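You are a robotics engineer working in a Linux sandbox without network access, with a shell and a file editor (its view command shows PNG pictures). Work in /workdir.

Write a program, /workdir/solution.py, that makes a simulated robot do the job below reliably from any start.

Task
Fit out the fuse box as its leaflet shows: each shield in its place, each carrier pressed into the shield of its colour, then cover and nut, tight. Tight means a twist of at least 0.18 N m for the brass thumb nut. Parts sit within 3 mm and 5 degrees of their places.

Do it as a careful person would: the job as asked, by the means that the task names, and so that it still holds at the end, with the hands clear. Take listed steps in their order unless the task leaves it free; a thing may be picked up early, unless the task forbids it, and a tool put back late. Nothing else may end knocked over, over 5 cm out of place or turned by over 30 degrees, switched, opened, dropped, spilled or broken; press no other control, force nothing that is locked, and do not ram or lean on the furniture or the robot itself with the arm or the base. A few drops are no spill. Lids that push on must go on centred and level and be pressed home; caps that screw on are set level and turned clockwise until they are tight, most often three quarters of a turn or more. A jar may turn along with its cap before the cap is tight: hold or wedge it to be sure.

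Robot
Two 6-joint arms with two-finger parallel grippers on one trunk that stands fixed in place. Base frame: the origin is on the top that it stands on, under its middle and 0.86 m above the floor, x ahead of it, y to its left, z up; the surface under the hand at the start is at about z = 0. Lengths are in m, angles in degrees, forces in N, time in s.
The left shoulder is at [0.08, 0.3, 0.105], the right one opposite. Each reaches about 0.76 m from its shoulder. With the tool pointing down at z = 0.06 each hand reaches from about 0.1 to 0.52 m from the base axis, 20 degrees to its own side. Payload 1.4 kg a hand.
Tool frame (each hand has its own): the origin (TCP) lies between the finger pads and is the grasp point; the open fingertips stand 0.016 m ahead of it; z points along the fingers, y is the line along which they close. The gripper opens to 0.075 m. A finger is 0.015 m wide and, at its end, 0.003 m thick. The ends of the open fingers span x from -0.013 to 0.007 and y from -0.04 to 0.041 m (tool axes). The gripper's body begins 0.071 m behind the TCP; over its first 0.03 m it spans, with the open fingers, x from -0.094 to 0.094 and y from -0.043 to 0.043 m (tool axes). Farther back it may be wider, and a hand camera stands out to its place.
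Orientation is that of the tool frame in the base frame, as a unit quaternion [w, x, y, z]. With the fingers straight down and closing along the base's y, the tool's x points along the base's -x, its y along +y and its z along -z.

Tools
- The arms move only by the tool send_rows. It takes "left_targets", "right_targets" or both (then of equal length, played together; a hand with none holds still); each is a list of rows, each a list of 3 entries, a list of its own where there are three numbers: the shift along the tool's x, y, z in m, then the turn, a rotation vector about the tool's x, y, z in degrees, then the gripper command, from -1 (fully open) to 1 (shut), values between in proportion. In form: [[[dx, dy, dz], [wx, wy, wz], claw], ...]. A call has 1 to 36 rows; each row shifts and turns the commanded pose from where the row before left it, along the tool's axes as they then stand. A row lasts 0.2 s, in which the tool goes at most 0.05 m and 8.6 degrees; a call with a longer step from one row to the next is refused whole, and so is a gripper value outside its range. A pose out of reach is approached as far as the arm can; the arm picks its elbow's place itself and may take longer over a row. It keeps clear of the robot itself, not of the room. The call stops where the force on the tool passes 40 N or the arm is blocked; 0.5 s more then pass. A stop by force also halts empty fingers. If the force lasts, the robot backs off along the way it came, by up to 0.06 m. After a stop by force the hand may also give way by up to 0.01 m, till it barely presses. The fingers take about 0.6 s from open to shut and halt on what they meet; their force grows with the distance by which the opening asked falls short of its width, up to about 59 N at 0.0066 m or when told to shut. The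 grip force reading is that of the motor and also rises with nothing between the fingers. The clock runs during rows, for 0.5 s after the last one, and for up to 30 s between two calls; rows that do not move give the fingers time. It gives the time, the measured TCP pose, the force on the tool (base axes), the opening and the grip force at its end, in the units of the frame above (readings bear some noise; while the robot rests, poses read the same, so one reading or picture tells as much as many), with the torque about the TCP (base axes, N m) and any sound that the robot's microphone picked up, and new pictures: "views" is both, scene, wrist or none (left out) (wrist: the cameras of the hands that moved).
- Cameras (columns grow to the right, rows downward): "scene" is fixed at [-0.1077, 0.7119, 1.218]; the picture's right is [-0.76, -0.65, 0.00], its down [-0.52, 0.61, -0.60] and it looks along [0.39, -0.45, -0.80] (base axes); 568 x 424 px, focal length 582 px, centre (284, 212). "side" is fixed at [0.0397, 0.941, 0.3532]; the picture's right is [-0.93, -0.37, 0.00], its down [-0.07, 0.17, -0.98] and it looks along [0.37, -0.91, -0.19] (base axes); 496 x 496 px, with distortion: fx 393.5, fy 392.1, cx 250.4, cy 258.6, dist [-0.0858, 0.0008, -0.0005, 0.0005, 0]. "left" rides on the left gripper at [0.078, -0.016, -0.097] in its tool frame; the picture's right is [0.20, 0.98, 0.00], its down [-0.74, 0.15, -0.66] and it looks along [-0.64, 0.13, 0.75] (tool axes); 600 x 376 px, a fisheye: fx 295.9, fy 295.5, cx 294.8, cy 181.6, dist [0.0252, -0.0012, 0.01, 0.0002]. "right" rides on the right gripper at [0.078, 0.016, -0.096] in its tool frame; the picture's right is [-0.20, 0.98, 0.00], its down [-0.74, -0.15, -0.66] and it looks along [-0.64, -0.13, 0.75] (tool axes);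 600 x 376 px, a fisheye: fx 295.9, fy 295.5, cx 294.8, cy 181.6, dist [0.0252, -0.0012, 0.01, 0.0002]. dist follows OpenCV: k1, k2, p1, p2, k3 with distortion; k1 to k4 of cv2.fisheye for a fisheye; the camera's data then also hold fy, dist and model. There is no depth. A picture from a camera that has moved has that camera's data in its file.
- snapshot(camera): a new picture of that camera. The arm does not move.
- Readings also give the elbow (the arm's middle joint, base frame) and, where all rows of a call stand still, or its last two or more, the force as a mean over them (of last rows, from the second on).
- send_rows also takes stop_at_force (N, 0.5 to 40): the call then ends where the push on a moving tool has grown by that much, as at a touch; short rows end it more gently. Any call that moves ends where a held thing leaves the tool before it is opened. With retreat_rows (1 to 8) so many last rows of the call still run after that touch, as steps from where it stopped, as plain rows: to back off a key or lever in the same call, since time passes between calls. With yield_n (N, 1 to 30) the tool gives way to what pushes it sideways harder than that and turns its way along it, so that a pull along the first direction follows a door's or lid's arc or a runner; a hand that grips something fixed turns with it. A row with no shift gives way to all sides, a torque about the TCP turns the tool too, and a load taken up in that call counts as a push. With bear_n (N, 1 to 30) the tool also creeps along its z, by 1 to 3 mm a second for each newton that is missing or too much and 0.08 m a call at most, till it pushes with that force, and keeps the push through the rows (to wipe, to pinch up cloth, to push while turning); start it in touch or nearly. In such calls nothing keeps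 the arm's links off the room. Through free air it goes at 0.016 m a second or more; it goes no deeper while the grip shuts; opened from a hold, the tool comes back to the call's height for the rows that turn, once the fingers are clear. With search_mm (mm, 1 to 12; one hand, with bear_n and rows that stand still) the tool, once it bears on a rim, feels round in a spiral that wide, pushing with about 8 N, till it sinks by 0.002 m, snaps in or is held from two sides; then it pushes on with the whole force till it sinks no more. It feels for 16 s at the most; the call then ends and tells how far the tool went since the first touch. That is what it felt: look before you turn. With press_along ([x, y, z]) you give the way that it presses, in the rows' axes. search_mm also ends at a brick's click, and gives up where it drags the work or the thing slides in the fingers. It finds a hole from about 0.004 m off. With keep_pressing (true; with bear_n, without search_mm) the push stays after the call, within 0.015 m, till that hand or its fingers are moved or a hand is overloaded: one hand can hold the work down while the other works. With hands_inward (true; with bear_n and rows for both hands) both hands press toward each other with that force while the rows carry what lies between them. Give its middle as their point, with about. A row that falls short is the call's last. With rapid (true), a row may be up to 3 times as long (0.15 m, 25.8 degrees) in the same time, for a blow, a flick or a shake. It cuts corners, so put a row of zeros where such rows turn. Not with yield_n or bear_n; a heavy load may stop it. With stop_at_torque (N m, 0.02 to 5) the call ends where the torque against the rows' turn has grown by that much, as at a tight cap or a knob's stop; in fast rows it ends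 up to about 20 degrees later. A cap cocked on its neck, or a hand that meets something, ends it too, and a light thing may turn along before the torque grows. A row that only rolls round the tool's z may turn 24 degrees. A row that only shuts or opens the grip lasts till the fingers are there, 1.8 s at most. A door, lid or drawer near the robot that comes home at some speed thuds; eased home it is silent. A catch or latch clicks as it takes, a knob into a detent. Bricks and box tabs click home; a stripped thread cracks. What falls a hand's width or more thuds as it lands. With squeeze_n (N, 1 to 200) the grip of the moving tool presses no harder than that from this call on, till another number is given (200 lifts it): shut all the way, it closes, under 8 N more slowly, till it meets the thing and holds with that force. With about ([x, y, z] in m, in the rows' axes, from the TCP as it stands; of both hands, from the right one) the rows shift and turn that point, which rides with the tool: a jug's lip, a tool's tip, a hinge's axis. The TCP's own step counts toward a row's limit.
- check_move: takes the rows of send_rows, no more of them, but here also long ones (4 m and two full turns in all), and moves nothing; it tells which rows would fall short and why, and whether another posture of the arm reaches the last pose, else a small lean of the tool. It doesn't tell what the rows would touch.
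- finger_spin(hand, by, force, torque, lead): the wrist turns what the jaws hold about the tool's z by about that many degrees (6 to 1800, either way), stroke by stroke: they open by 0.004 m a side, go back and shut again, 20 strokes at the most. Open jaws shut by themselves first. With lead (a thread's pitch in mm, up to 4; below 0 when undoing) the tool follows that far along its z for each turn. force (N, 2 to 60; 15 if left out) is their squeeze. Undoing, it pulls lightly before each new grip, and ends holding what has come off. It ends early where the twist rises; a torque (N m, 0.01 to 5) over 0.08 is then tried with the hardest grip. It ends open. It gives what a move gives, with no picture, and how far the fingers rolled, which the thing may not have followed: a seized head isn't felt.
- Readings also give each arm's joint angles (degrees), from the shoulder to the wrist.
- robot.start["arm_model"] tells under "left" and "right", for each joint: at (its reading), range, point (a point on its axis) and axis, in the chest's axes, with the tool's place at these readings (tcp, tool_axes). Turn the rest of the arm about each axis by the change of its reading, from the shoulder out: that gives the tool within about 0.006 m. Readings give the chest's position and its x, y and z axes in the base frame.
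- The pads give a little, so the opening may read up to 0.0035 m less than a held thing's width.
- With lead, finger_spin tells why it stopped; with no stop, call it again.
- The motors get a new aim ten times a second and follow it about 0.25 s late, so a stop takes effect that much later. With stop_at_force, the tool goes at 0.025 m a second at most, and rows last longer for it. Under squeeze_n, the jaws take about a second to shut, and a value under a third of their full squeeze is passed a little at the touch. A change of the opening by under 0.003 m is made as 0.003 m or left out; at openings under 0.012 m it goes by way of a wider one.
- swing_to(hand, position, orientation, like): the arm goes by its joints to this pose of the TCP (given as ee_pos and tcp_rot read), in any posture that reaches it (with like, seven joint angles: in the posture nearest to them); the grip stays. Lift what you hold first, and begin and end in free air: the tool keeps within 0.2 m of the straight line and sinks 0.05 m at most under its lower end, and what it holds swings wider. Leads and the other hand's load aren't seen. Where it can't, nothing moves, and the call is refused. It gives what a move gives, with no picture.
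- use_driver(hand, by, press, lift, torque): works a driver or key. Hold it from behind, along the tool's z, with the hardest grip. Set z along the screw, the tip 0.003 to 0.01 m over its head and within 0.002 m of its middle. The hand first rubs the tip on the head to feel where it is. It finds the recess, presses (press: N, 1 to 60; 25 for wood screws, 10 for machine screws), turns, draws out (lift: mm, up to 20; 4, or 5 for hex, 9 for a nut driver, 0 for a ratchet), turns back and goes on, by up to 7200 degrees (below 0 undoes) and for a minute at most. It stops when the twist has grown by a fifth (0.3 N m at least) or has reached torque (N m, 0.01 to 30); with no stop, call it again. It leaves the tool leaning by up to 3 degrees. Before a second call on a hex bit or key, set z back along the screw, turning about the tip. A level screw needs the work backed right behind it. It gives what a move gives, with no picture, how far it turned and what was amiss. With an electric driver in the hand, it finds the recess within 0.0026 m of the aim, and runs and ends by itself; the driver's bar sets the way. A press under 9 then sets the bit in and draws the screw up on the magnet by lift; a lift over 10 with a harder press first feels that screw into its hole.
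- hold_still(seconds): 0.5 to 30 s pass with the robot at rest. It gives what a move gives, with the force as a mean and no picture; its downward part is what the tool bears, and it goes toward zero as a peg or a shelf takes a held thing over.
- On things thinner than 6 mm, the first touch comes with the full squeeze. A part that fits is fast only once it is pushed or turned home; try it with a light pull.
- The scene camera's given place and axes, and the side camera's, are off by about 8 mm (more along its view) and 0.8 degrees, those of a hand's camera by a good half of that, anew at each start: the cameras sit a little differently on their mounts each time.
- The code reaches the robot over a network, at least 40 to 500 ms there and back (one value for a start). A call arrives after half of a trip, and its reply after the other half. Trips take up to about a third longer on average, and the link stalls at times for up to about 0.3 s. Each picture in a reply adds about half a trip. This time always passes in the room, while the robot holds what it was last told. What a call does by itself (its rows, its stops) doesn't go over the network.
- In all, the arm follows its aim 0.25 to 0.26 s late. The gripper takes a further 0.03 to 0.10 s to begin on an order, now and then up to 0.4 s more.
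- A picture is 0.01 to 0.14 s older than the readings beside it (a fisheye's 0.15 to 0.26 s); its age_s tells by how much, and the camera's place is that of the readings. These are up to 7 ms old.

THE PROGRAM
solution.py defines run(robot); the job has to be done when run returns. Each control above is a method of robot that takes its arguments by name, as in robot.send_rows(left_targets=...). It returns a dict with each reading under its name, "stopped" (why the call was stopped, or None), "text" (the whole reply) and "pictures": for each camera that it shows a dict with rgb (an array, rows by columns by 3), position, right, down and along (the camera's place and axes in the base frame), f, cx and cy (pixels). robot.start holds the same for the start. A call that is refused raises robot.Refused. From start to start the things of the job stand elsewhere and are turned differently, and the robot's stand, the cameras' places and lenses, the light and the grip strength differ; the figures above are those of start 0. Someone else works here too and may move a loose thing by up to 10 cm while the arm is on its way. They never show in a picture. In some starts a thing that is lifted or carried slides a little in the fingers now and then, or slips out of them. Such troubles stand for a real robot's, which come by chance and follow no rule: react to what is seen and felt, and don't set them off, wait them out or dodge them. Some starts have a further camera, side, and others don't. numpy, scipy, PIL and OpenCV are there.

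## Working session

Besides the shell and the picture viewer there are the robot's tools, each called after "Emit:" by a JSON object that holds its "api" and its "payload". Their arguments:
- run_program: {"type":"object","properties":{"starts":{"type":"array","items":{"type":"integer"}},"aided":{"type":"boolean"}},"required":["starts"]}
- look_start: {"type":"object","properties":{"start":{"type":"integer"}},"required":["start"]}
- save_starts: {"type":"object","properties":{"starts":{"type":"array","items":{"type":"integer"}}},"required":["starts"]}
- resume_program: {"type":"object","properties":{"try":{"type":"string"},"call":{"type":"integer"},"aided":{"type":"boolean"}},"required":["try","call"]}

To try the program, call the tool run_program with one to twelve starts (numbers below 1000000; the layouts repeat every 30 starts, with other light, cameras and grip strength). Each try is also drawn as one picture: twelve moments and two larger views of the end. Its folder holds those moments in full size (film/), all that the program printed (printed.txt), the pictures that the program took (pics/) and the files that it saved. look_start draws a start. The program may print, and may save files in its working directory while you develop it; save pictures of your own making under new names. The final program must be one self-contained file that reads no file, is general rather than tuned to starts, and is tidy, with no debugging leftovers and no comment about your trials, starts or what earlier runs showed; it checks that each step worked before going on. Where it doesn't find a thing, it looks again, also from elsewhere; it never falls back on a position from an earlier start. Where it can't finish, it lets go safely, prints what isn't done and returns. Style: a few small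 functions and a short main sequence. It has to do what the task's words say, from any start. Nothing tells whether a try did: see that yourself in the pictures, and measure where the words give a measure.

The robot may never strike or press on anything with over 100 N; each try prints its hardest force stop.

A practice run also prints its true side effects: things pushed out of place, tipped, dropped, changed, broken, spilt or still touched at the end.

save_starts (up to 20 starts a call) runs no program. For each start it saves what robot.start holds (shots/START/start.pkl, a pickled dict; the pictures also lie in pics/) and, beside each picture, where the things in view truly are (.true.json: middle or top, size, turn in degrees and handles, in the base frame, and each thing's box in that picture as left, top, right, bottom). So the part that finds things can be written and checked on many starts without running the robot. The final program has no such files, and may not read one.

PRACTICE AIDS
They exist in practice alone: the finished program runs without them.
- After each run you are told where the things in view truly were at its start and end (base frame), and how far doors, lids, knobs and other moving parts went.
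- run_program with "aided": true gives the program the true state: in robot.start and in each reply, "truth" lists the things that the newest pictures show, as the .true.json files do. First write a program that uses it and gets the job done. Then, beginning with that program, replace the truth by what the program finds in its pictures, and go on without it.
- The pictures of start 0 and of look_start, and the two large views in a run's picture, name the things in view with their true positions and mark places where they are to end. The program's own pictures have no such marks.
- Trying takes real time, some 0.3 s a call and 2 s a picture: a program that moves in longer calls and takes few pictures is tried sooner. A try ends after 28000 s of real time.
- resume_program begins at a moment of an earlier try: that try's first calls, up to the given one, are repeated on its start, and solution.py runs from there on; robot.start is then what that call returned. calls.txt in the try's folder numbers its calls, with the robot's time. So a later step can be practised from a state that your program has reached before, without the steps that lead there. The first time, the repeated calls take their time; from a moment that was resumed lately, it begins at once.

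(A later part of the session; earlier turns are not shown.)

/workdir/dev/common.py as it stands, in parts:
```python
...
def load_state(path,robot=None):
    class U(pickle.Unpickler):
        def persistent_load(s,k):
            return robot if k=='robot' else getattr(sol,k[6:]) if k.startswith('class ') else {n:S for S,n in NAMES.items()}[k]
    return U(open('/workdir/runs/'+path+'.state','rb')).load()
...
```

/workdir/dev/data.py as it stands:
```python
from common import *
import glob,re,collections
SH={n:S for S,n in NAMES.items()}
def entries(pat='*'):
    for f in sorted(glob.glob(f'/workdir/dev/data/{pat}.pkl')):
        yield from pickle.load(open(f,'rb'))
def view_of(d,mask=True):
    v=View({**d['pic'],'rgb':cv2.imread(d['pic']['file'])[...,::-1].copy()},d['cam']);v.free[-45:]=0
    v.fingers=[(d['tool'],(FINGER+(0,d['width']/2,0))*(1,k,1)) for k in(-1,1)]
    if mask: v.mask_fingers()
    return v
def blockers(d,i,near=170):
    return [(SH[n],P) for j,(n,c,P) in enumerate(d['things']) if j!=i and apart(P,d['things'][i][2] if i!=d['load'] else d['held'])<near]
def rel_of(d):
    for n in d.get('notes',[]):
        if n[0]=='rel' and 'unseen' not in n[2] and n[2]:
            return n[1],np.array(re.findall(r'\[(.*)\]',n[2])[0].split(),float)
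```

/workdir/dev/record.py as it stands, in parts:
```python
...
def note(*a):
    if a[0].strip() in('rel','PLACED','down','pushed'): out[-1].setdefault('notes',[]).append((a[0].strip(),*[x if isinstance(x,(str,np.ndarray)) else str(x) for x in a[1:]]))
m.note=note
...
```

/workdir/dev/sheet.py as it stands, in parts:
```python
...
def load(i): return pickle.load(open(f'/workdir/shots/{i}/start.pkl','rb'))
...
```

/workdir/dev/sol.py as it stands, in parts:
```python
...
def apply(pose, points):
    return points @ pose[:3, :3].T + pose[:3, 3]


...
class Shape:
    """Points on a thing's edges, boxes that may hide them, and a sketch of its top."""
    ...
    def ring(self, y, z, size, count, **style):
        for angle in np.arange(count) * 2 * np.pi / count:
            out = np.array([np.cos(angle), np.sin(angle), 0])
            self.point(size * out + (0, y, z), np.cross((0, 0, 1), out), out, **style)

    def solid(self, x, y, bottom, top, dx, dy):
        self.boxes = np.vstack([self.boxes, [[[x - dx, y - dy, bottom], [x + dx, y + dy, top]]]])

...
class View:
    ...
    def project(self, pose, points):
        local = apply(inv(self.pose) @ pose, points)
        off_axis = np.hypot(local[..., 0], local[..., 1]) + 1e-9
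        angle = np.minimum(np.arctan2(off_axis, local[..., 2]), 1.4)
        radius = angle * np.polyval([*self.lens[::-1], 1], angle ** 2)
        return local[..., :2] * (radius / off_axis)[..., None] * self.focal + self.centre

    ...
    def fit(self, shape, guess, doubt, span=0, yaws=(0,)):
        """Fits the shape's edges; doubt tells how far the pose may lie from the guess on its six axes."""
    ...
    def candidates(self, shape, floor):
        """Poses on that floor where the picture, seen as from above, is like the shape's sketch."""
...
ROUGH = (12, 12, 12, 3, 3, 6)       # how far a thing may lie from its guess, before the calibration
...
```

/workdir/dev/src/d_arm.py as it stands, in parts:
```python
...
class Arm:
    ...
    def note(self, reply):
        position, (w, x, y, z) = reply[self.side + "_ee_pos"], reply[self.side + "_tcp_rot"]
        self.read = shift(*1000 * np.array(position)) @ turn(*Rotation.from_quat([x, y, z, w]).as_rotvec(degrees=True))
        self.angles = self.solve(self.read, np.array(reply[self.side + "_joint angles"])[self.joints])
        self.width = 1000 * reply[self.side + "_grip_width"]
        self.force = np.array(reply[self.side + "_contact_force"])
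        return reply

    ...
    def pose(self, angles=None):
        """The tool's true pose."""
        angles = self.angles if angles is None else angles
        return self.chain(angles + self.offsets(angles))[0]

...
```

View /workdir/dev/t.png

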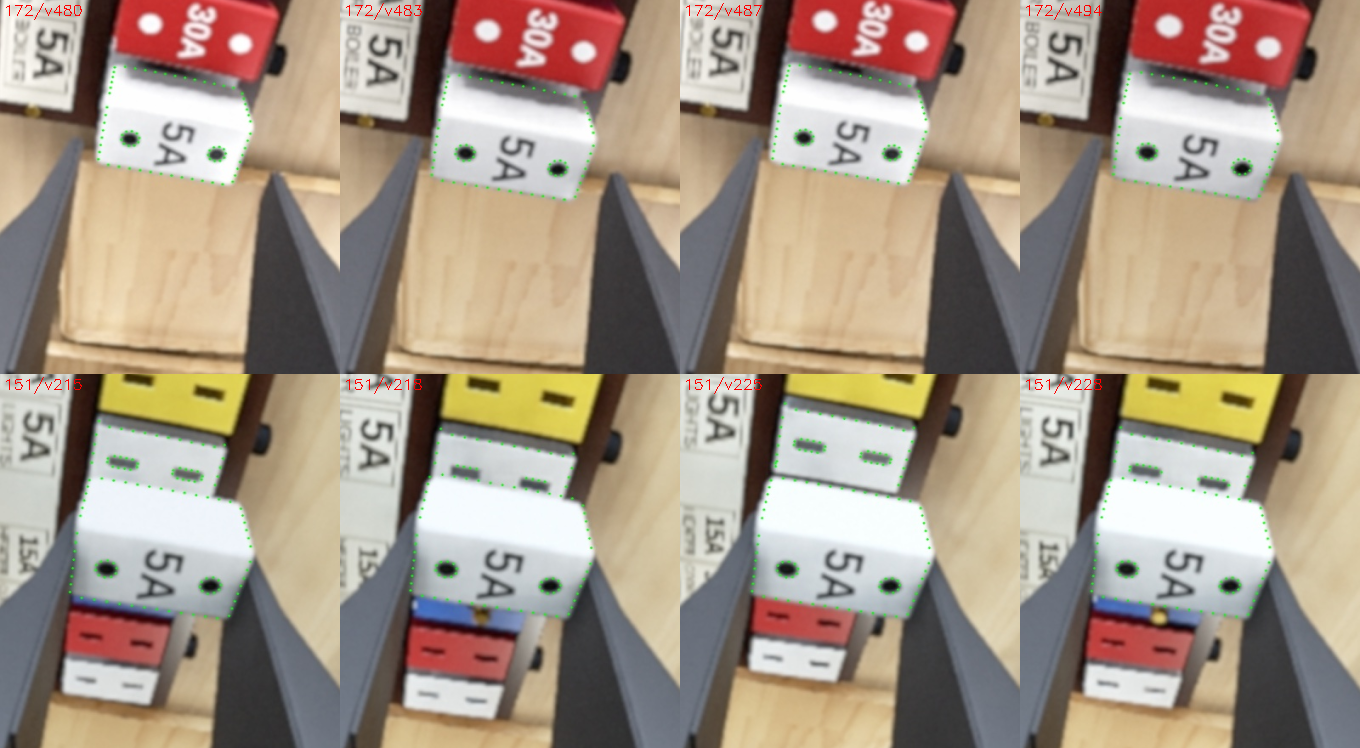

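```bash
cd /workdir/dev; cat > slides.py <<'E'
# true pose of the held thing relative to the read tool pose, at each look of a carry
from common import *
import glob,sys
for d in sorted(glob.glob(f'/workdir/runs/{sys.argv[1]}_*')):
    run=d.split('/')[-1];L=pickle.load(open(d+'/log.pkl','rb'));b=load_state(run+'/survey');ref={};out=[]
    for i,(n,k,r) in enumerate(L):
        for a in b.arms:
            if a.side+'_ee_pos' not in r or i<33: continue
            w=r[a.side+'_grip_width']*1000;f=r[a.side+'_grip_force']
            if f<8: ref.pop(a.side,None);continue
            if not r.get('truth') or a.side not in r['pictures']: continue
            a.joints=[0,1,3,4,5,6];a.note(r);T=a.pose();tip=apply(T,np.array([0,0,16.]))
            kind='nut' if w<30 else 'carrier' if w<44.3 else 'shield' if w<50 else 'cover'
            ts=[t for t in r['truth'] if t['name'].endswith(kind)]
            if not ts: continue
            t=min(ts,key=lambda t:norm(np.array(t['centre'])*1000-tip));p=apply(inv(T),np.array(t['centre'])*1000)
            if a.side in ref and (norm(p-ref[a.side][0])>1.8 or abs(t['tilt']-ref[a.side][1])>2): out.append(f'  [{i}] {a.side} {t["name"]} moved {p-ref[a.side][0]} tilt {ref[a.side][1]}->{t["tilt"]}')
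            ref[a.side]=(p,t['tilt'])
    print(run,*out,sep='\n')
E
python3 slides.py 02[45] | grep -v '^02' | head -40; python3 - <<'E'
import re,glob,numpy as np
np.set_printoptions(precision=1,suppress=True,linewidth=200)
for f in sorted(glob.glob('/workdir/runs/02[45]*/notes.txt')):
    L=open(f).read().split('\n')
    for i,l in enumerate(L):
        if ' held ' in l:
            v=np.array(re.findall(r'\[([^\]]*)\]',l)[1].split(),float)
            r=next((x for x in L[i:i+3] if ' rel ' in x),'')
            if 'SLID' not in l and (abs(v[0])>2.7 or abs(v[2])>2.7 or abs(v[4])>2): print(f[14:26],l[:75],r[9:])
E
```

```text
  [49] left red fuse shield moved [-0.5 -0.3  2.1] tilt 1->2
  [264] right yellow fuse carrier moved [ 1.  -2.   0.2] tilt 0->1
  [313] right red fuse carrier moved [0.7 0.9 1.6] tilt 0->0
  [73] left yellow fuse shield moved [1.3 0.8 1.8] tilt 1->2
  [121] left blue fuse shield moved [-0.4 -0.1  0.2] tilt 0->5
  [417] right blue fuse carrier moved [-1.   1.2  1.8] tilt 0->0
  [397] right blue fuse carrier moved [ 1.6 -1.5  0.4] tilt 1->1
  [627] left fuse box cover moved [ 0.6 -0.9 -2.4] tilt 0->0
  [49] left red fuse shield moved [-1.6  0.7 -0.6] tilt 0->1
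  [145] left red fuse shield moved [-1.2  0.6  0.1] tilt 0->5
  [194] right white fuse carrier moved [ 1.1 -2.1  1.7] tilt 1->1
  [225] left white fuse carrier moved [0.1 0.  0.6] tilt 1->5
  [252] right yellow fuse carrier moved [ 0.9 -2.5 -0. ] tilt 1->1
  [348] right red fuse carrier moved [ 1.  -1.9  0.4] tilt 1->1
  [614] left brass thumb nut moved [38.6 -5.6 25.1] tilt 0->0
  [628] left brass thumb nut moved [42.6 -8.8 24.8] tilt 0->0
  [642] left brass thumb nut moved [ 39.9 -13.4  24.7] tilt 0->0
  [644] left brass thumb nut moved [ -4.1 -62.8 -25.2] tilt 0->0
  [101] left white fuse shield moved [1.7 0.9 0.3] tilt 1->1
  [73] left yellow fuse shield moved [0.2 1.1 0.1] tilt 0->4
  [249] left white fuse carrier moved [ 1.5  1.1 -0.1] tilt 2->2
  [218] right white fuse carrier moved [ 1.7 -0.4  0.9] tilt 1->1
  [321] right red fuse carrier moved [ 1.3 -1.7  0.6] tilt 1->1
  [369] right red fuse carrier moved [ 1.1 -1.5  0.2] tilt 1->1
  [465] right white fuse carrier moved [ 1.3 -2.   0.4] tilt 1->1
  [472] right white fuse carrier moved [-1.7  1.2 -0.2] tilt 1->2
  [326] right red fuse carrier moved [ 0.8 -1.6  0.6] tilt 1->1
  [470] right white fuse carrier moved [ 1.2 -1.4  0.5] tilt 1->1
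  [194] right white fuse carrier moved [ 0.9 -1.7 -0.7] tilt 1->0
  [609] left brass thumb nut moved [15.7 -9.8  0.2] tilt 0->0
  [611] left brass thumb nut moved [19.2  7.9 25.2] tilt 0->0
  [613] left brass thumb nut moved [-75.7  -3.2  -0.7] tilt 0->0
  [615] left brass thumb nut moved [-48.9 -29.  -22.9] tilt 0->0
  [621] left brass thumb nut moved [224.2   1.8  -6.9] tilt 0->0
  [623] left brass thumb nut moved [ 23.8  -5.8 -30.7] tilt 0->0
  [629] left brass thumb nut moved [-79.8 186.3  32.5] tilt 0->0
  [135] left blue fuse shield moved [ 1.3  1.3 -0.2] tilt 2->3
  [256] right yellow fuse carrier moved [ 1.1 -1.2  1.2] tilt 2->1
  [448] right white fuse carrier moved [-0.2  2.2  1.2] tilt 0->0
  [455] right white fuse carrier moved [-0.1 -2.  -1.2] tilt 0->0
024_start129 [118]     held blue shield 0.40 61 [ 4.9  0.1 -2.   0.  -5.3 -0. ] rel [ 3.8 -0.4 19.9 -0.3 -5.1  0.3] TRUE [-0.9 -0.  22.   1.   0. ]
024_start142 [287]     held yellow carrier 0.53 1 [ 3.2  0.  -2.1 -0.   0.   0. ] rel [ 4.5  1.  29.3  0.3  0.3  0.2] TRUE [ 4.8  1.8 28.  -0.   0. ]Traceback (most recent call last):
  File "<stdin>", line 9, in <module>
IndexError: index 4 is out of bounds for axis 0 with size 3
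```

```bash
cd /workdir/dev; sed -i 's/if a\[0\].strip() in(/if out and a[0].strip() in(/' record.py; (ls ../runs | grep ^025 | OMP_NUM_THREADS=1 OPENBLAS_NUM_THREADS=1 xargs -P 2 -n 1 python3 record.py > rec025.log 2>&1 &) ; cd ../runs; for r in 161 165 159; do echo == $r; sed -n '/state cover/,$p' 025_start$r/notes.txt | grep -E 'stroke|AMISS|STOPPED|set|pull' | sed 's/(left hand).*//' | cut -c1-130 | head -70; done
```

```text
== 161
[531] AMISS the nut is not where it should be
[576]    set [ 0.6 -0.5  6.2 -0.2 -0.6 -0.2] [ 2.1 -1.7  1.9]
[578]    pull 2.1033586935412956 [  0.1   1.1 -13.9]
[582]    strokes 135 -45
[587]    stroke [ 1.  -1.1  3.8] 0.1 False [0.11, 0.11, 0.03] None TRUE [  0.3  -0.4   5.5 140.    0. ]
[593]    stroke [ 1.6 -1.7  3.9] 0.1 False [-0.19, -0.05, 0.07] None TRUE [  0.3  -0.4   5.5 -41.    0. ]
[599]    stroke [ 1.9 -1.8  4.1] 0.1 False [0.01, 0.15, 0.01] None TRUE [  0.3  -0.4   4.5 138.    0. ]
[605]    stroke [ 2.3 -2.2  3.7] 0.1 False [-0.16, 0.06, 0.03] None TRUE [  0.3  -0.4   4.5 -43.    0. ]
[611]    stroke [ 2.4 -2.2  3.4] 0.1 False [0.18, 0.27, 0.04] None TRUE [  0.3  -0.4   3.5 137.    0. ]
[617]    stroke [ 2.4 -2.3  2.9] 0.1 False [-0.12, 0.05, 0.06] None TRUE [  0.3  -0.4   3.5 -43.    0. ]
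[623]    stroke [ 2.5 -2.4  2.7] 0.1 False [-0.07, 0.11, 0.02] None TRUE [  0.3  -0.4   2.5 137.    0. ]
[629]    stroke [ 2.7 -2.4  2.6] 0.1 False [-0.14, -0.02, 0.0] None TRUE [  0.3  -0.4   2.5 -43.    0. ]
[635]    stroke [ 2.7 -2.5  1.8] 0.1 False [-0.19, -0.02, 0.05] None TRUE [  0.3  -0.4   1.5 136.    0. ]
[641]    stroke [ 2.5 -2.4  1. ] 0.1 False [-0.14, -0.11, 0.05] None TRUE [  0.3  -0.4   1.5 -44.    0. ]
[647]    stroke [ 2.5 -2.5  0.8] 0.1 False [-0.01, 0.1, 0.04] None TRUE [  0.3  -0.4   0.5 136.    0. ]
[653] STOPPED left stopped in row 12 
[653]    stroke [ 2.5 -2.3  0.2] 0.1 True [-0.04, -0.05, -0.08] None TRUE [ 0.3 -0.4  0.5  1.   0. ]
[660] STOPPED left stopped in row 36 
[660]    stroke [ 2.3 -2.1 -0.1] 0.35 True [-0.05, -0.01, 0.02] None TRUE [  0.3  -0.4   0.5 -30.    0. ]
[667] STOPPED left stopped in row 4 
[667]    stroke [ 1.6 -3.   0. ] 0.32 True [0.24, 0.15, -0.02] None TRUE [  0.3  -0.4   0.5 -30.    0. ]
== 165
[541]    set [ 0.1 -0.7  6.6 -0.5  0.1 -0.3] [0.8 0.8 1.2]
[543]    pull 2.6299981014740013 [  0.7   1.8 -14.6]
[547]    strokes 135 -45
[552] STOPPED left stopped in row 10 
[552]    stroke [ 1.4 -0.4  4.1] 0.1 True [-0.01, 0.14, 0.02] None TRUE [   0.2   -0.4    6.5 -147.     0. ]
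[560]    stroke [ 1.9 -0.7  4.6] 0.35 False [-0.23, -0.1, 0.06] None TRUE [ 0.2 -0.4  5.5 30.   0. ]
[567]    stroke [ 2.4 -0.9  4.2] 0.32 False [0.03, -0.01, 0.04] None TRUE [   0.2   -0.4    5.5 -152.     0. ]
[574]    stroke [ 2.8 -1.   4.2] 0.28 False [-0.06, -0.1, 0.03] None TRUE [ 0.2 -0.4  4.5 28.   0. ]
[581]    stroke [ 2.9 -1.1  4.1] 0.24 False [-0.03, -0.18, 0.04] None TRUE [   0.2   -0.4    4.5 -152.     0. ]
[588]    stroke [ 2.7 -1.1  3.9] 0.22 False [-0.02, 0.03, 0.07] None TRUE [ 0.2 -0.4  3.5 27.   0. ]
[589] AMISS the nut is not tight
[592]    strokes 135 -45
[597]    stroke [ 2.6 -1.3  3.5] 0.1 False [-0.02, 0.03, 0.05] None TRUE [   0.2   -0.4    3.5 -153.     0. ]
[603]    stroke [ 2.6 -1.2  3.1] 0.1 False [-0.15, -0.08, 0.04] None TRUE [ 0.2 -0.4  2.5 28.   0. ]
[609]    stroke [ 2.7 -1.2  2.3] 0.1 False [0.2, 0.15, 0.02] None TRUE [   0.2   -0.4    2.5 -152.     0. ]
[615]    stroke [ 2.7 -1.2  1.8] 0.1 False [0.09, 0.24, 0.06] None TRUE [ 0.2 -0.4  1.5 27.   0. ]
[621]    stroke [ 2.8 -1.1  1.4] 0.1 False [-0.11, -0.1, 0.05] None TRUE [   0.2   -0.4    1.5 -152.     0. ]
[627]    stroke [ 2.7 -1.3  1.2] 0.1 False [-0.11, -0.06, 0.04] None TRUE [-0.8 -0.4  0.5 29.   0. ]
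[633] STOPPED left stopped in row 4 
[633]    stroke [ 2.4 -1.5  0.6] 0.1 True [-0.03, 0.05, -0.1] None TRUE [-0.8 -0.4  0.5 -2.   0. ]
[640] STOPPED left stopped in row 8 
[640]    stroke [ 2.4 -1.3  0.3] 0.35 True [-0.19, -0.09, -0.03] None TRUE [ -0.8  -0.4   0.5 -16.    0. ]
== 159
[571]    set [ 0.4 -0.7  6.6 -0.   0.1  0. ] [-0.4 -0.2  0.3]
[573]    pull 3.3281034011853876 [ -1.5   2.5 -11.9]
[577]    strokes 135 -45
[580] AMISS the nut is not where it should be
[602]    strokes 135 -45
[607]    stroke [ 0.4 -0.3  2.9] 0.1 False [0.15, 0.07, 0.05] None TRUE [ -0.2  -0.2   5.5 138.    0. ]
[613] STOPPED left stopped in row 12 
[613]    stroke [ 1.4 -0.7  3.6] 0.1 True [-0.09, -0.11, -0.03] None TRUE [-0.2 -0.2  5.5 10.   0. ]
[621]    stroke [ 1.9 -1.1  4.2] 0.35 False [0.12, 0.31, 0.05] None TRUE [  -0.2   -0.2    5.5 -169.     0. ]
[628]    stroke [ 2.2 -1.1  4.3] 0.32 False [0.21, 0.16, 0.02] None TRUE [-0.2 -0.2  4.5 13.   0. ]
[635]    stroke [ 2.4 -1.1  3.8] 0.28 False [0.08, 0.11, 0.03] None TRUE [  -0.2   -0.2    4.5 -164.     0. ]
[642]    stroke [ 2.5 -1.2  3.6] 0.24 False [0.04, -0.07, 0.05] None TRUE [-0.2 -0.2  3.5 25.   0. ]
[649]    stroke [ 2.5 -1.3  3. ] 0.22 False [0.05, -0.11, 0.08] None TRUE [  -0.2   -0.2    3.5 -145.     0. ]
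[650] AMISS the nut is not tight
[654]    strokes 135 -45
[657] AMISS the nut is not where it should be
[679] STOPPED left stopped in row 4 
[679] AMISS the nut is no longer in the left hand
[684]    strokes 135 -45
[689]    stroke [ 1.6 -1.   1.6] 0.1 False [0.08, 0.12, 0.05] None TRUE [ -0.2  -0.2   2.5 171.    0. ]
[695]    stroke [ 2.3 -1.5  1.4] 0.1 False [0.08, -0.09, 0.08] None TRUE [-0.2 -0.2  2.5 -8.   0. ]
[701]    stroke [ 2.5 -1.5  1.6] 0.1 False [-0.13, -0.13, 0.05] None TRUE [ -0.2  -0.2   1.5 172.    0. ]
[707]    stroke [ 2.7 -1.5  1.3] 0.1 False [-0.12, -0.16, 0.02] None TRUE [-0.2 -0.2  1.5 -8.   0. ]
[713] STOPPED left stopped in row 14 
[713]    stroke [ 2.5 -1.4  1.3] 0.1 True [-0.08, -0.08, -0.02] None TRUE [ -0.2  -0.2   0.5 172.    0. ]
[721]    stroke [ 2.7 -1.6  0.6] 0.35 False [0.13, 0.24, 0.24] None TRUE [-0.2 -0.2  0.5 -7.   0. ]
[728]    stroke [ 2.6 -1.7  0.4] 0.32 False [0.1, 0.27, 0.6] None TRUE [ -0.2  -0.2   0.5 -32.    0. ]
[734] STOPPED left stopped in row 12 
[734]    stroke [ 2.8 -1.3  0.2] 0.28 True [0.19, 0.04, -0.01] None TRUE [ -0.2  -0.2   0.5 -32.    0. ]
```

```bash
cd /workdir/dev; cat > t39.py <<'E'
from data import *
import copy
V=pickle.load(open('survey_views.pkl','rb'))
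def tint(v,k):
    w=copy.copy(v);R,G,B=v.rgb.transpose(2,0,1);ch=np.clip((G-B)/(R+G+B+20)*k,0,400)
    w.rgb=np.dstack([R,G,ch]).astype(np.float32);w.light=(w.rgb/255)**2;return w
def model(kind):
    n=Shape('nut',(12.8,12.8,14),[4],mix=(0,0,3),sketch=lambda x,y:(np.hypot(x,y)<14,(np.hypot(x,y)<21)&(np.hypot(x,y)>5)))
    if kind=='top': n.solid(0,0,0,14,11,11);n.ring(0,14,12.15,28);n.ring(0,14,3.2,10,weight=.5)
    else:
        for a,b in ((12,4.5),(9,9),(4.5,12)): n.solid(0,0,0,14,a,b)
        n.ring(0,14,12.15,28);n.ring(0,14,3.2,10,weight=.5);n.ring(0,0.5,12.3,28,weight=.7)
    return n
for kind,k in (('top',700),('both',700),('both',1200)):
    S=model(kind);T=[];F=[];miss=0;zs=[]
    for d in V:
        if d['side']!='right' or (d['call'] not in (20,22,24) and int(d['run'][-1])%3): continue
        v=tint(view_of({**d,'cam':d['raw'],'tool':d['rawtool']}),k);c=view_of(d)
        u=c.project(np.eye(4),d['nut']+(0,0,7));hit=False
        for P in v.candidates(S,4):
            f=v.fit(S,P,ROUGH,6);f=v.fit(S,f.pose,ROUGH)
            if f.count<.35*len(S.edges): continue
            if norm(v.project(f.pose,np.array([0,0,14.]))-u)<20:
                T.append(f.score);hit=True;zs.append((c.pose@inv(v.pose)@f.pose)[2,3])
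            else: F.append(f.score)
        miss+=not hit and d['call'] in (20,22)
    print(kind,k,'missed',miss,'true',len(T),np.percentile(T,[0,10,25,50,90])*100,'false',len(F),np.sort(F)[::-1][:10]*100,'z',np.mean(zs).round(1),np.std(zs).round(1))
E
timeout 560 python3 t39.py; cat rec025.log
```

```text
top 700 missed 2 true 65 [40.4 49.4 51.8 57.1 82.3] false 520 [83.6 78.1 59.5 56.1 53.8 53.5 52.6 48.  47.9 47.8] z 2.9 6.0
both 700 missed 2 true 65 [35.5 41.2 45.7 50.7 67.7] false 519 [72.6 64.8 60.3 50.6 47.7 46.7 45.5 44.9 43.2 43.1] z -3.0 6.1
both 1200 missed 2 true 65 [39.1 41.9 47.6 54.  69. ] false 526 [70.1 64.9 60.7 60.1 47.9 47.7 47.6 46.8 46.6 46.5] z -3.5 8.2
Trying again: the nut is not where it should be.
Trying again: the nut is not tight.
Trying again: the nut is not tight.
The fuse box is fitted out.
025_start150 108 671 672
Trying again: the white carrier is caught on an edge.
Trying again: the nut is not where it should be.
Trying again: the nut is not tight.
Trying again: the nut is no longer in the left hand.
Trying again: the nut is no longer in the left hand.
Trying again: the nut is no longer in the left hand.
Trying again: the nut is no longer in the left hand.
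Stopped: the nut would not go into its place.
Not done: nut.
025_start151 116 655 656
```

```bash
cd /workdir; wc -l dev/src/*.py; cat dev/build.sh; ls dev/data; cat dev/rec025.log | tail -5
```

```text
   91 dev/src/a_poses.py
  134 dev/src/b_shapes.py
  174 dev/src/c_view.py
  215 dev/src/d_arm.py
  121 dev/src/e_survey.py
  250 dev/src/f_steps.py
  166 dev/src/g_job.py
 1151 total
#!/bin/sh
# build.sh [experiment.py] : library -> dev/sol.py ; practice program -> solution.py
cd /workdir/dev
cat src/*.py | grep -v '# DEV$' > sol.py
cat src/*.py $1 harness.py > ../solution.py
024_start120.pkl
024_start121.pkl
024_start123.pkl
024_start124.pkl
024_start125.pkl
024_start127.pkl
024_start129.pkl
024_start131.pkl
024_start133.pkl
024_start139.pkl
024_start142.pkl
024_start149.pkl
025_start150.pkl
025_start151.pkl
Trying again: the nut is no longer in the left hand.
Trying again: the nut is no longer in the left hand.
Stopped: the nut would not go into its place.
Not done: nut.
025_start151 116 655 656
```

```bash
cd /workdir/dev; cat src/a_poses.py src/b_shapes.py
```

```text
"""Fits out the fuse box: six shields, six carriers, the cover and the thumb nut.

Lengths are in mm, angles in degrees, and poses are 4 x 4 matrices. Parts are measured by fitting
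their edges to the hand cameras' pictures. The left hand cannot reach the carrier tray, so the right
hand stands each carrier loosely in the last way, and the left hand takes it on from there.
"""
from collections import namedtuple
from contextlib import suppress
from copy import copy
from itertools import product

import cv2
import numpy as np
from numpy.linalg import inv, norm
from scipy.optimize import least_squares
from scipy.spatial.transform import Rotation

# The leaflet: each way's colour and its distance from the stud, left to right, label in front.
WAYS = [("red", -92), ("yellow", -60), ("white", -28), ("blue", 28), ("red", 60), ("white", 92)]
DECK = 36       # height of the base's deck
TRAY = 4        # height of a tray's floor
TIP = 16        # fingertips ahead of the tool's origin
OPEN = 75       # widest opening of the fingers
SEATED = -9     # height over the deck of a carrier's blade tips when it is home
CLEAR = 100     # height at which things pass over the stud


class Amiss(Exception):
    """A step that went wrong and is worth another try; lost is a thing to look for first."""

    def __init__(self, message, lost=None):
        super().__init__(message)
        self.lost = lost


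class Stuck(Exception):
    """A step that cannot be done."""


# ---------------------------------------------------------------- poses

def shift(x=0, y=0, z=0):
    pose = np.eye(4)
    pose[:3, 3] = x, y, z
    return pose


def turn(x=0, y=0, z=0):
    pose = np.eye(4)
    pose[:3, :3] = cv2.Rodrigues(np.radians([x, y, z]))[0]
    return pose


def twist(step):
    return shift(*step[:3]) @ turn(*step[3:])


def between(start, end):
    """The shift and turn that lead from one pose to another, in the axes of the first."""
    step = inv(start) @ end
    return np.r_[step[:3, 3], Rotation.from_matrix(step[:3, :3]).as_rotvec(degrees=True)]


def apply(pose, points):
    return points @ pose[:3, :3].T + pose[:3, 3]


def heading(pose):
    return np.degrees(np.arctan2(pose[1, 0], pose[0, 0]))


def slant(pose):
    return np.degrees(np.arccos(min(1, pose[2, 2])))


def flat(x, y, z, yaw):
    return shift(x, y, z) @ turn(z=yaw)


def level(pose):
    return flat(*pose[:3, 3], heading(pose))


def apart(a, b):
    return norm(a[:2, 3] - b[:2, 3])


def pointing_down(yaw=0, tilt=0):
    """The tool's orientation; a tilt above zero lowers the camera's side."""
    return turn(z=yaw) @ turn(y=180 - tilt)


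# ---------------------------------------------------------------- what the things look like

class Shape:
    """Points on a thing's edges, boxes that may hide them, and a sketch of its top."""

    def __init__(self, name, size=(0, 0, 0), floors=(0,), sketch=None, mix=(1, 1, 1), yaws=(0,)):
        self.name, self.size = name, size       # half length, half width, height
        self.floors = floors                    # heights that it may stand at; the first is that at the start
        self.sketch, self.mix, self.yaws = sketch, mix, yaws
        self.large = size[0] > 100
        self.edges = np.zeros((0, 12))
        self.boxes = np.zeros((0, 2, 3))

    def point(self, at, along, across, sign=0, weight=1, radius=0):
        """Sign 1: brighter on the side that across points to; -1: darker; 0: either."""
        row = [*at, *along / norm(along), *across / norm(across), sign, weight, radius]
        self.edges = np.vstack([self.edges, row])

    def line(self, a, b, across, count, **style):
        for at in np.linspace(a, b, count + 2)[1:-1]:
            self.point(at, np.subtract(b, a), np.array(across), **style)

    def rect(self, x, y, z, dx, dy, counts, up=0, **style):
        for k in (-1, 1):
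            self.line((x - dx, y + k * dy, z), (x + dx, y + k * dy, z), (0, k, up), counts[0], **style)
            self.line((x + k * dx, y - dy, z), (x + k * dx, y + dy, z), (k, 0, up), counts[1], **style)

    def ring(self, y, z, size, count, **style):
        for angle in np.arange(count) * 2 * np.pi / count:
            out = np.array([np.cos(angle), np.sin(angle), 0])
            self.point(size * out + (0, y, z), np.cross((0, 0, 1), out), out, **style)

    def solid(self, x, y, bottom, top, dx, dy):
        self.boxes = np.vstack([self.boxes, [[[x - dx, y - dy, bottom], [x + dx, y + dy, top]]]])

    def block(self, bottom, counts, **style):
        dx, dy, top = self.size
        self.solid(0, 0, bottom, top, dx, dy)
        self.rect(0, 0, bottom, dx, dy, counts, -1, **style)
        self.rect(0, 0, top, dx, dy, counts, 1, **style)
        for i, j in ((-1, -1), (-1, 1), (1, -1), (1, 1)):
            self.line((i * dx, j * dy, bottom), (i * dx, j * dy, top), (i, j, 0), counts[2], **style)

    def corners(self):
        dx, dy, top = self.size
        return np.array([(x, y, z) for x in (-dx, dx) for y in (-dy, dy) for z in (0, top)])

    def joined(self, part, at):
        """This shape with a part fitted at that offset."""
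        x, y, z = (self.edges[:, :3] - at).T
        covered = within(x, y, *part.size[:2]) & (z < part.size[2])
        whole = copy(self)
        whole.edges = np.vstack([self.edges[~covered], part.edges + np.r_[at, np.zeros(9)]])
        whole.boxes = np.vstack([self.boxes, part.boxes + at])
        return whole


def within(x, y, dx, dy):
    return (abs(x) < dx) & (abs(y) < dy)


def base_shape():
    """The origin is on the deck at the stud; x runs along the ways and the label lies at -y."""
    base = Shape("base", (131, 78, 0), [DECK], yaws=range(-130, -49, 5), sketch=lambda x, y: (
        within(x, y + 50, 114, 15) + 0.5 * ~within(x, y + 14.5, 127, 58), within(x, y + 14.5, 138, 68)))
    base.solid(0, -14.5, -22, 0, 120.9, 50.6)
    base.rect(0, -14.5, 0, 120.8, 50.5, (40, 20), weight=0.5)
    base.rect(0, -50, 0.2, 114, 15.1, (50, 10), sign=-1)
    for k in (-1, 1):
        base.solid(0, k * 25, 0, 4, 110, 0.8)
        for rib in (12, 44, 76, 108):
            base.solid(k * rib, 0, 0, 4, 1, 24)
        for _, x in WAYS:
            base.rect(x, k * 12, 0.1, 1.6, 4.55, (1, 3), sign=1)
            base.rect(x, k * 12, 0.1, 3.7, 4.55, (2, 3), sign=-1, weight=0.6)
    base.solid(0, 0, 0, 41, 7, 7)
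    base.solid(0, 0, 0, 52, 3, 3)
    base.ring(0, 52, 3, 12, weight=2)
    return base


def shield_shape():
    shield = Shape("shield", (13, 23, 12), [TRAY, 0, DECK + 2], yaws=range(-180, 0, 10), sketch=lambda x, y: (
        ~within(x, abs(y) - 12, 2.2, 5.5), within(x, y, 10.5, 20.5)))
    shield.block(0, (6, 10, 2))
    for k in (-1, 1):
        shield.rect(0, k * 12, 12, 2.15, 5.45, (2, 4), sign=1)
    return shield


def carrier_shape():
    carrier = Shape("carrier", (12, 22, 47), [TRAY + 1, DECK - 5], yaws=range(-180, 0, 10), sketch=lambda x, y: (
        np.hypot(x, abs(y) - 13.5) > 2.8, within(x, abs(y) - 13.5, 9.5, 6.5)))
    carrier.block(20.6, (8, 12, 6), radius=2.3)
    for k in (-1, 1):
        carrier.ring(k * 13.5, 47, 2.7, 10)
    return carrier


def cover_shape():
    cover = Shape("cover", (114.5, 29.3, 44.5), [0, DECK], mix=(0, 0, 3), yaws=range(-180, 0, 6), sketch=lambda x, y: (
        within(x, y, 114.5, 29.5) & (np.hypot(x, y) > 4), within(x, y, 126, 41)))
    cover.block(0, (40, 12, 8))
    cover.ring(0, 44.5, 4.3, 16, sign=1, weight=2)
    return cover


def nut_shape():
    nut = Shape("nut", (12.8, 12.8, 14), [TRAY, 0, DECK, DECK + 48], mix=(1, 0, -3), sketch=lambda x, y: (
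        np.hypot(x, y) < 13, (np.hypot(x, y) < 19) & (np.hypot(x, y) > 5)))
    nut.solid(0, 0, 0, 14, 11, 11)
    nut.ring(0, 14, 12.15, 28)
    nut.ring(0, 14, 3.2, 10, sign=1, weight=0.5)
    return nut


def fingers_shape(opening):
    fingers = Shape("fingers")
    for k in (-1, 1):
        y = k * (opening / 2 + 0.4)
        fingers.line((6.9, y + k * 2.8, 14), (6.9, y + k * 6.3, -6), (0, k, 0), 12, sign=1)
        fingers.line((6.9, y + k * 8.2, -14), (6.9, y + k * 19.1, -40), (0, k, 0), 12, sign=1, weight=0.5)
        fingers.line((-6.8, y, 14), (-35.5, y, -25), (-1, 0, 0), 14, sign=1)
        fingers.line((6.9, y + k * 0.7, 15), (6.9, y + k * 1.7, 15), (0, 0, 1), 2, sign=1, weight=2)
        fingers.line((6.9, y, 15), (-6.8, y, 15), (0, 0, 1), 3, sign=1)
    return fingers


FINGER = np.array([(7, 0, 16), (7, 3, 16), (-7, 0, 16), (-7, 3, 16), (7, 7, -6), (7, 20, -40),
                   (6, 25, -60), (7, 0, -60), (-51, 0, -45), (-60, 0, -60)])
SHAPES = BASE, SHIELD, CARRIER, COVER, NUT = base_shape(), shield_shape(), carrier_shape(), cover_shape(), nut_shape()
NAMES = {shape: shape.name for shape in SHAPES}  # DEV
```

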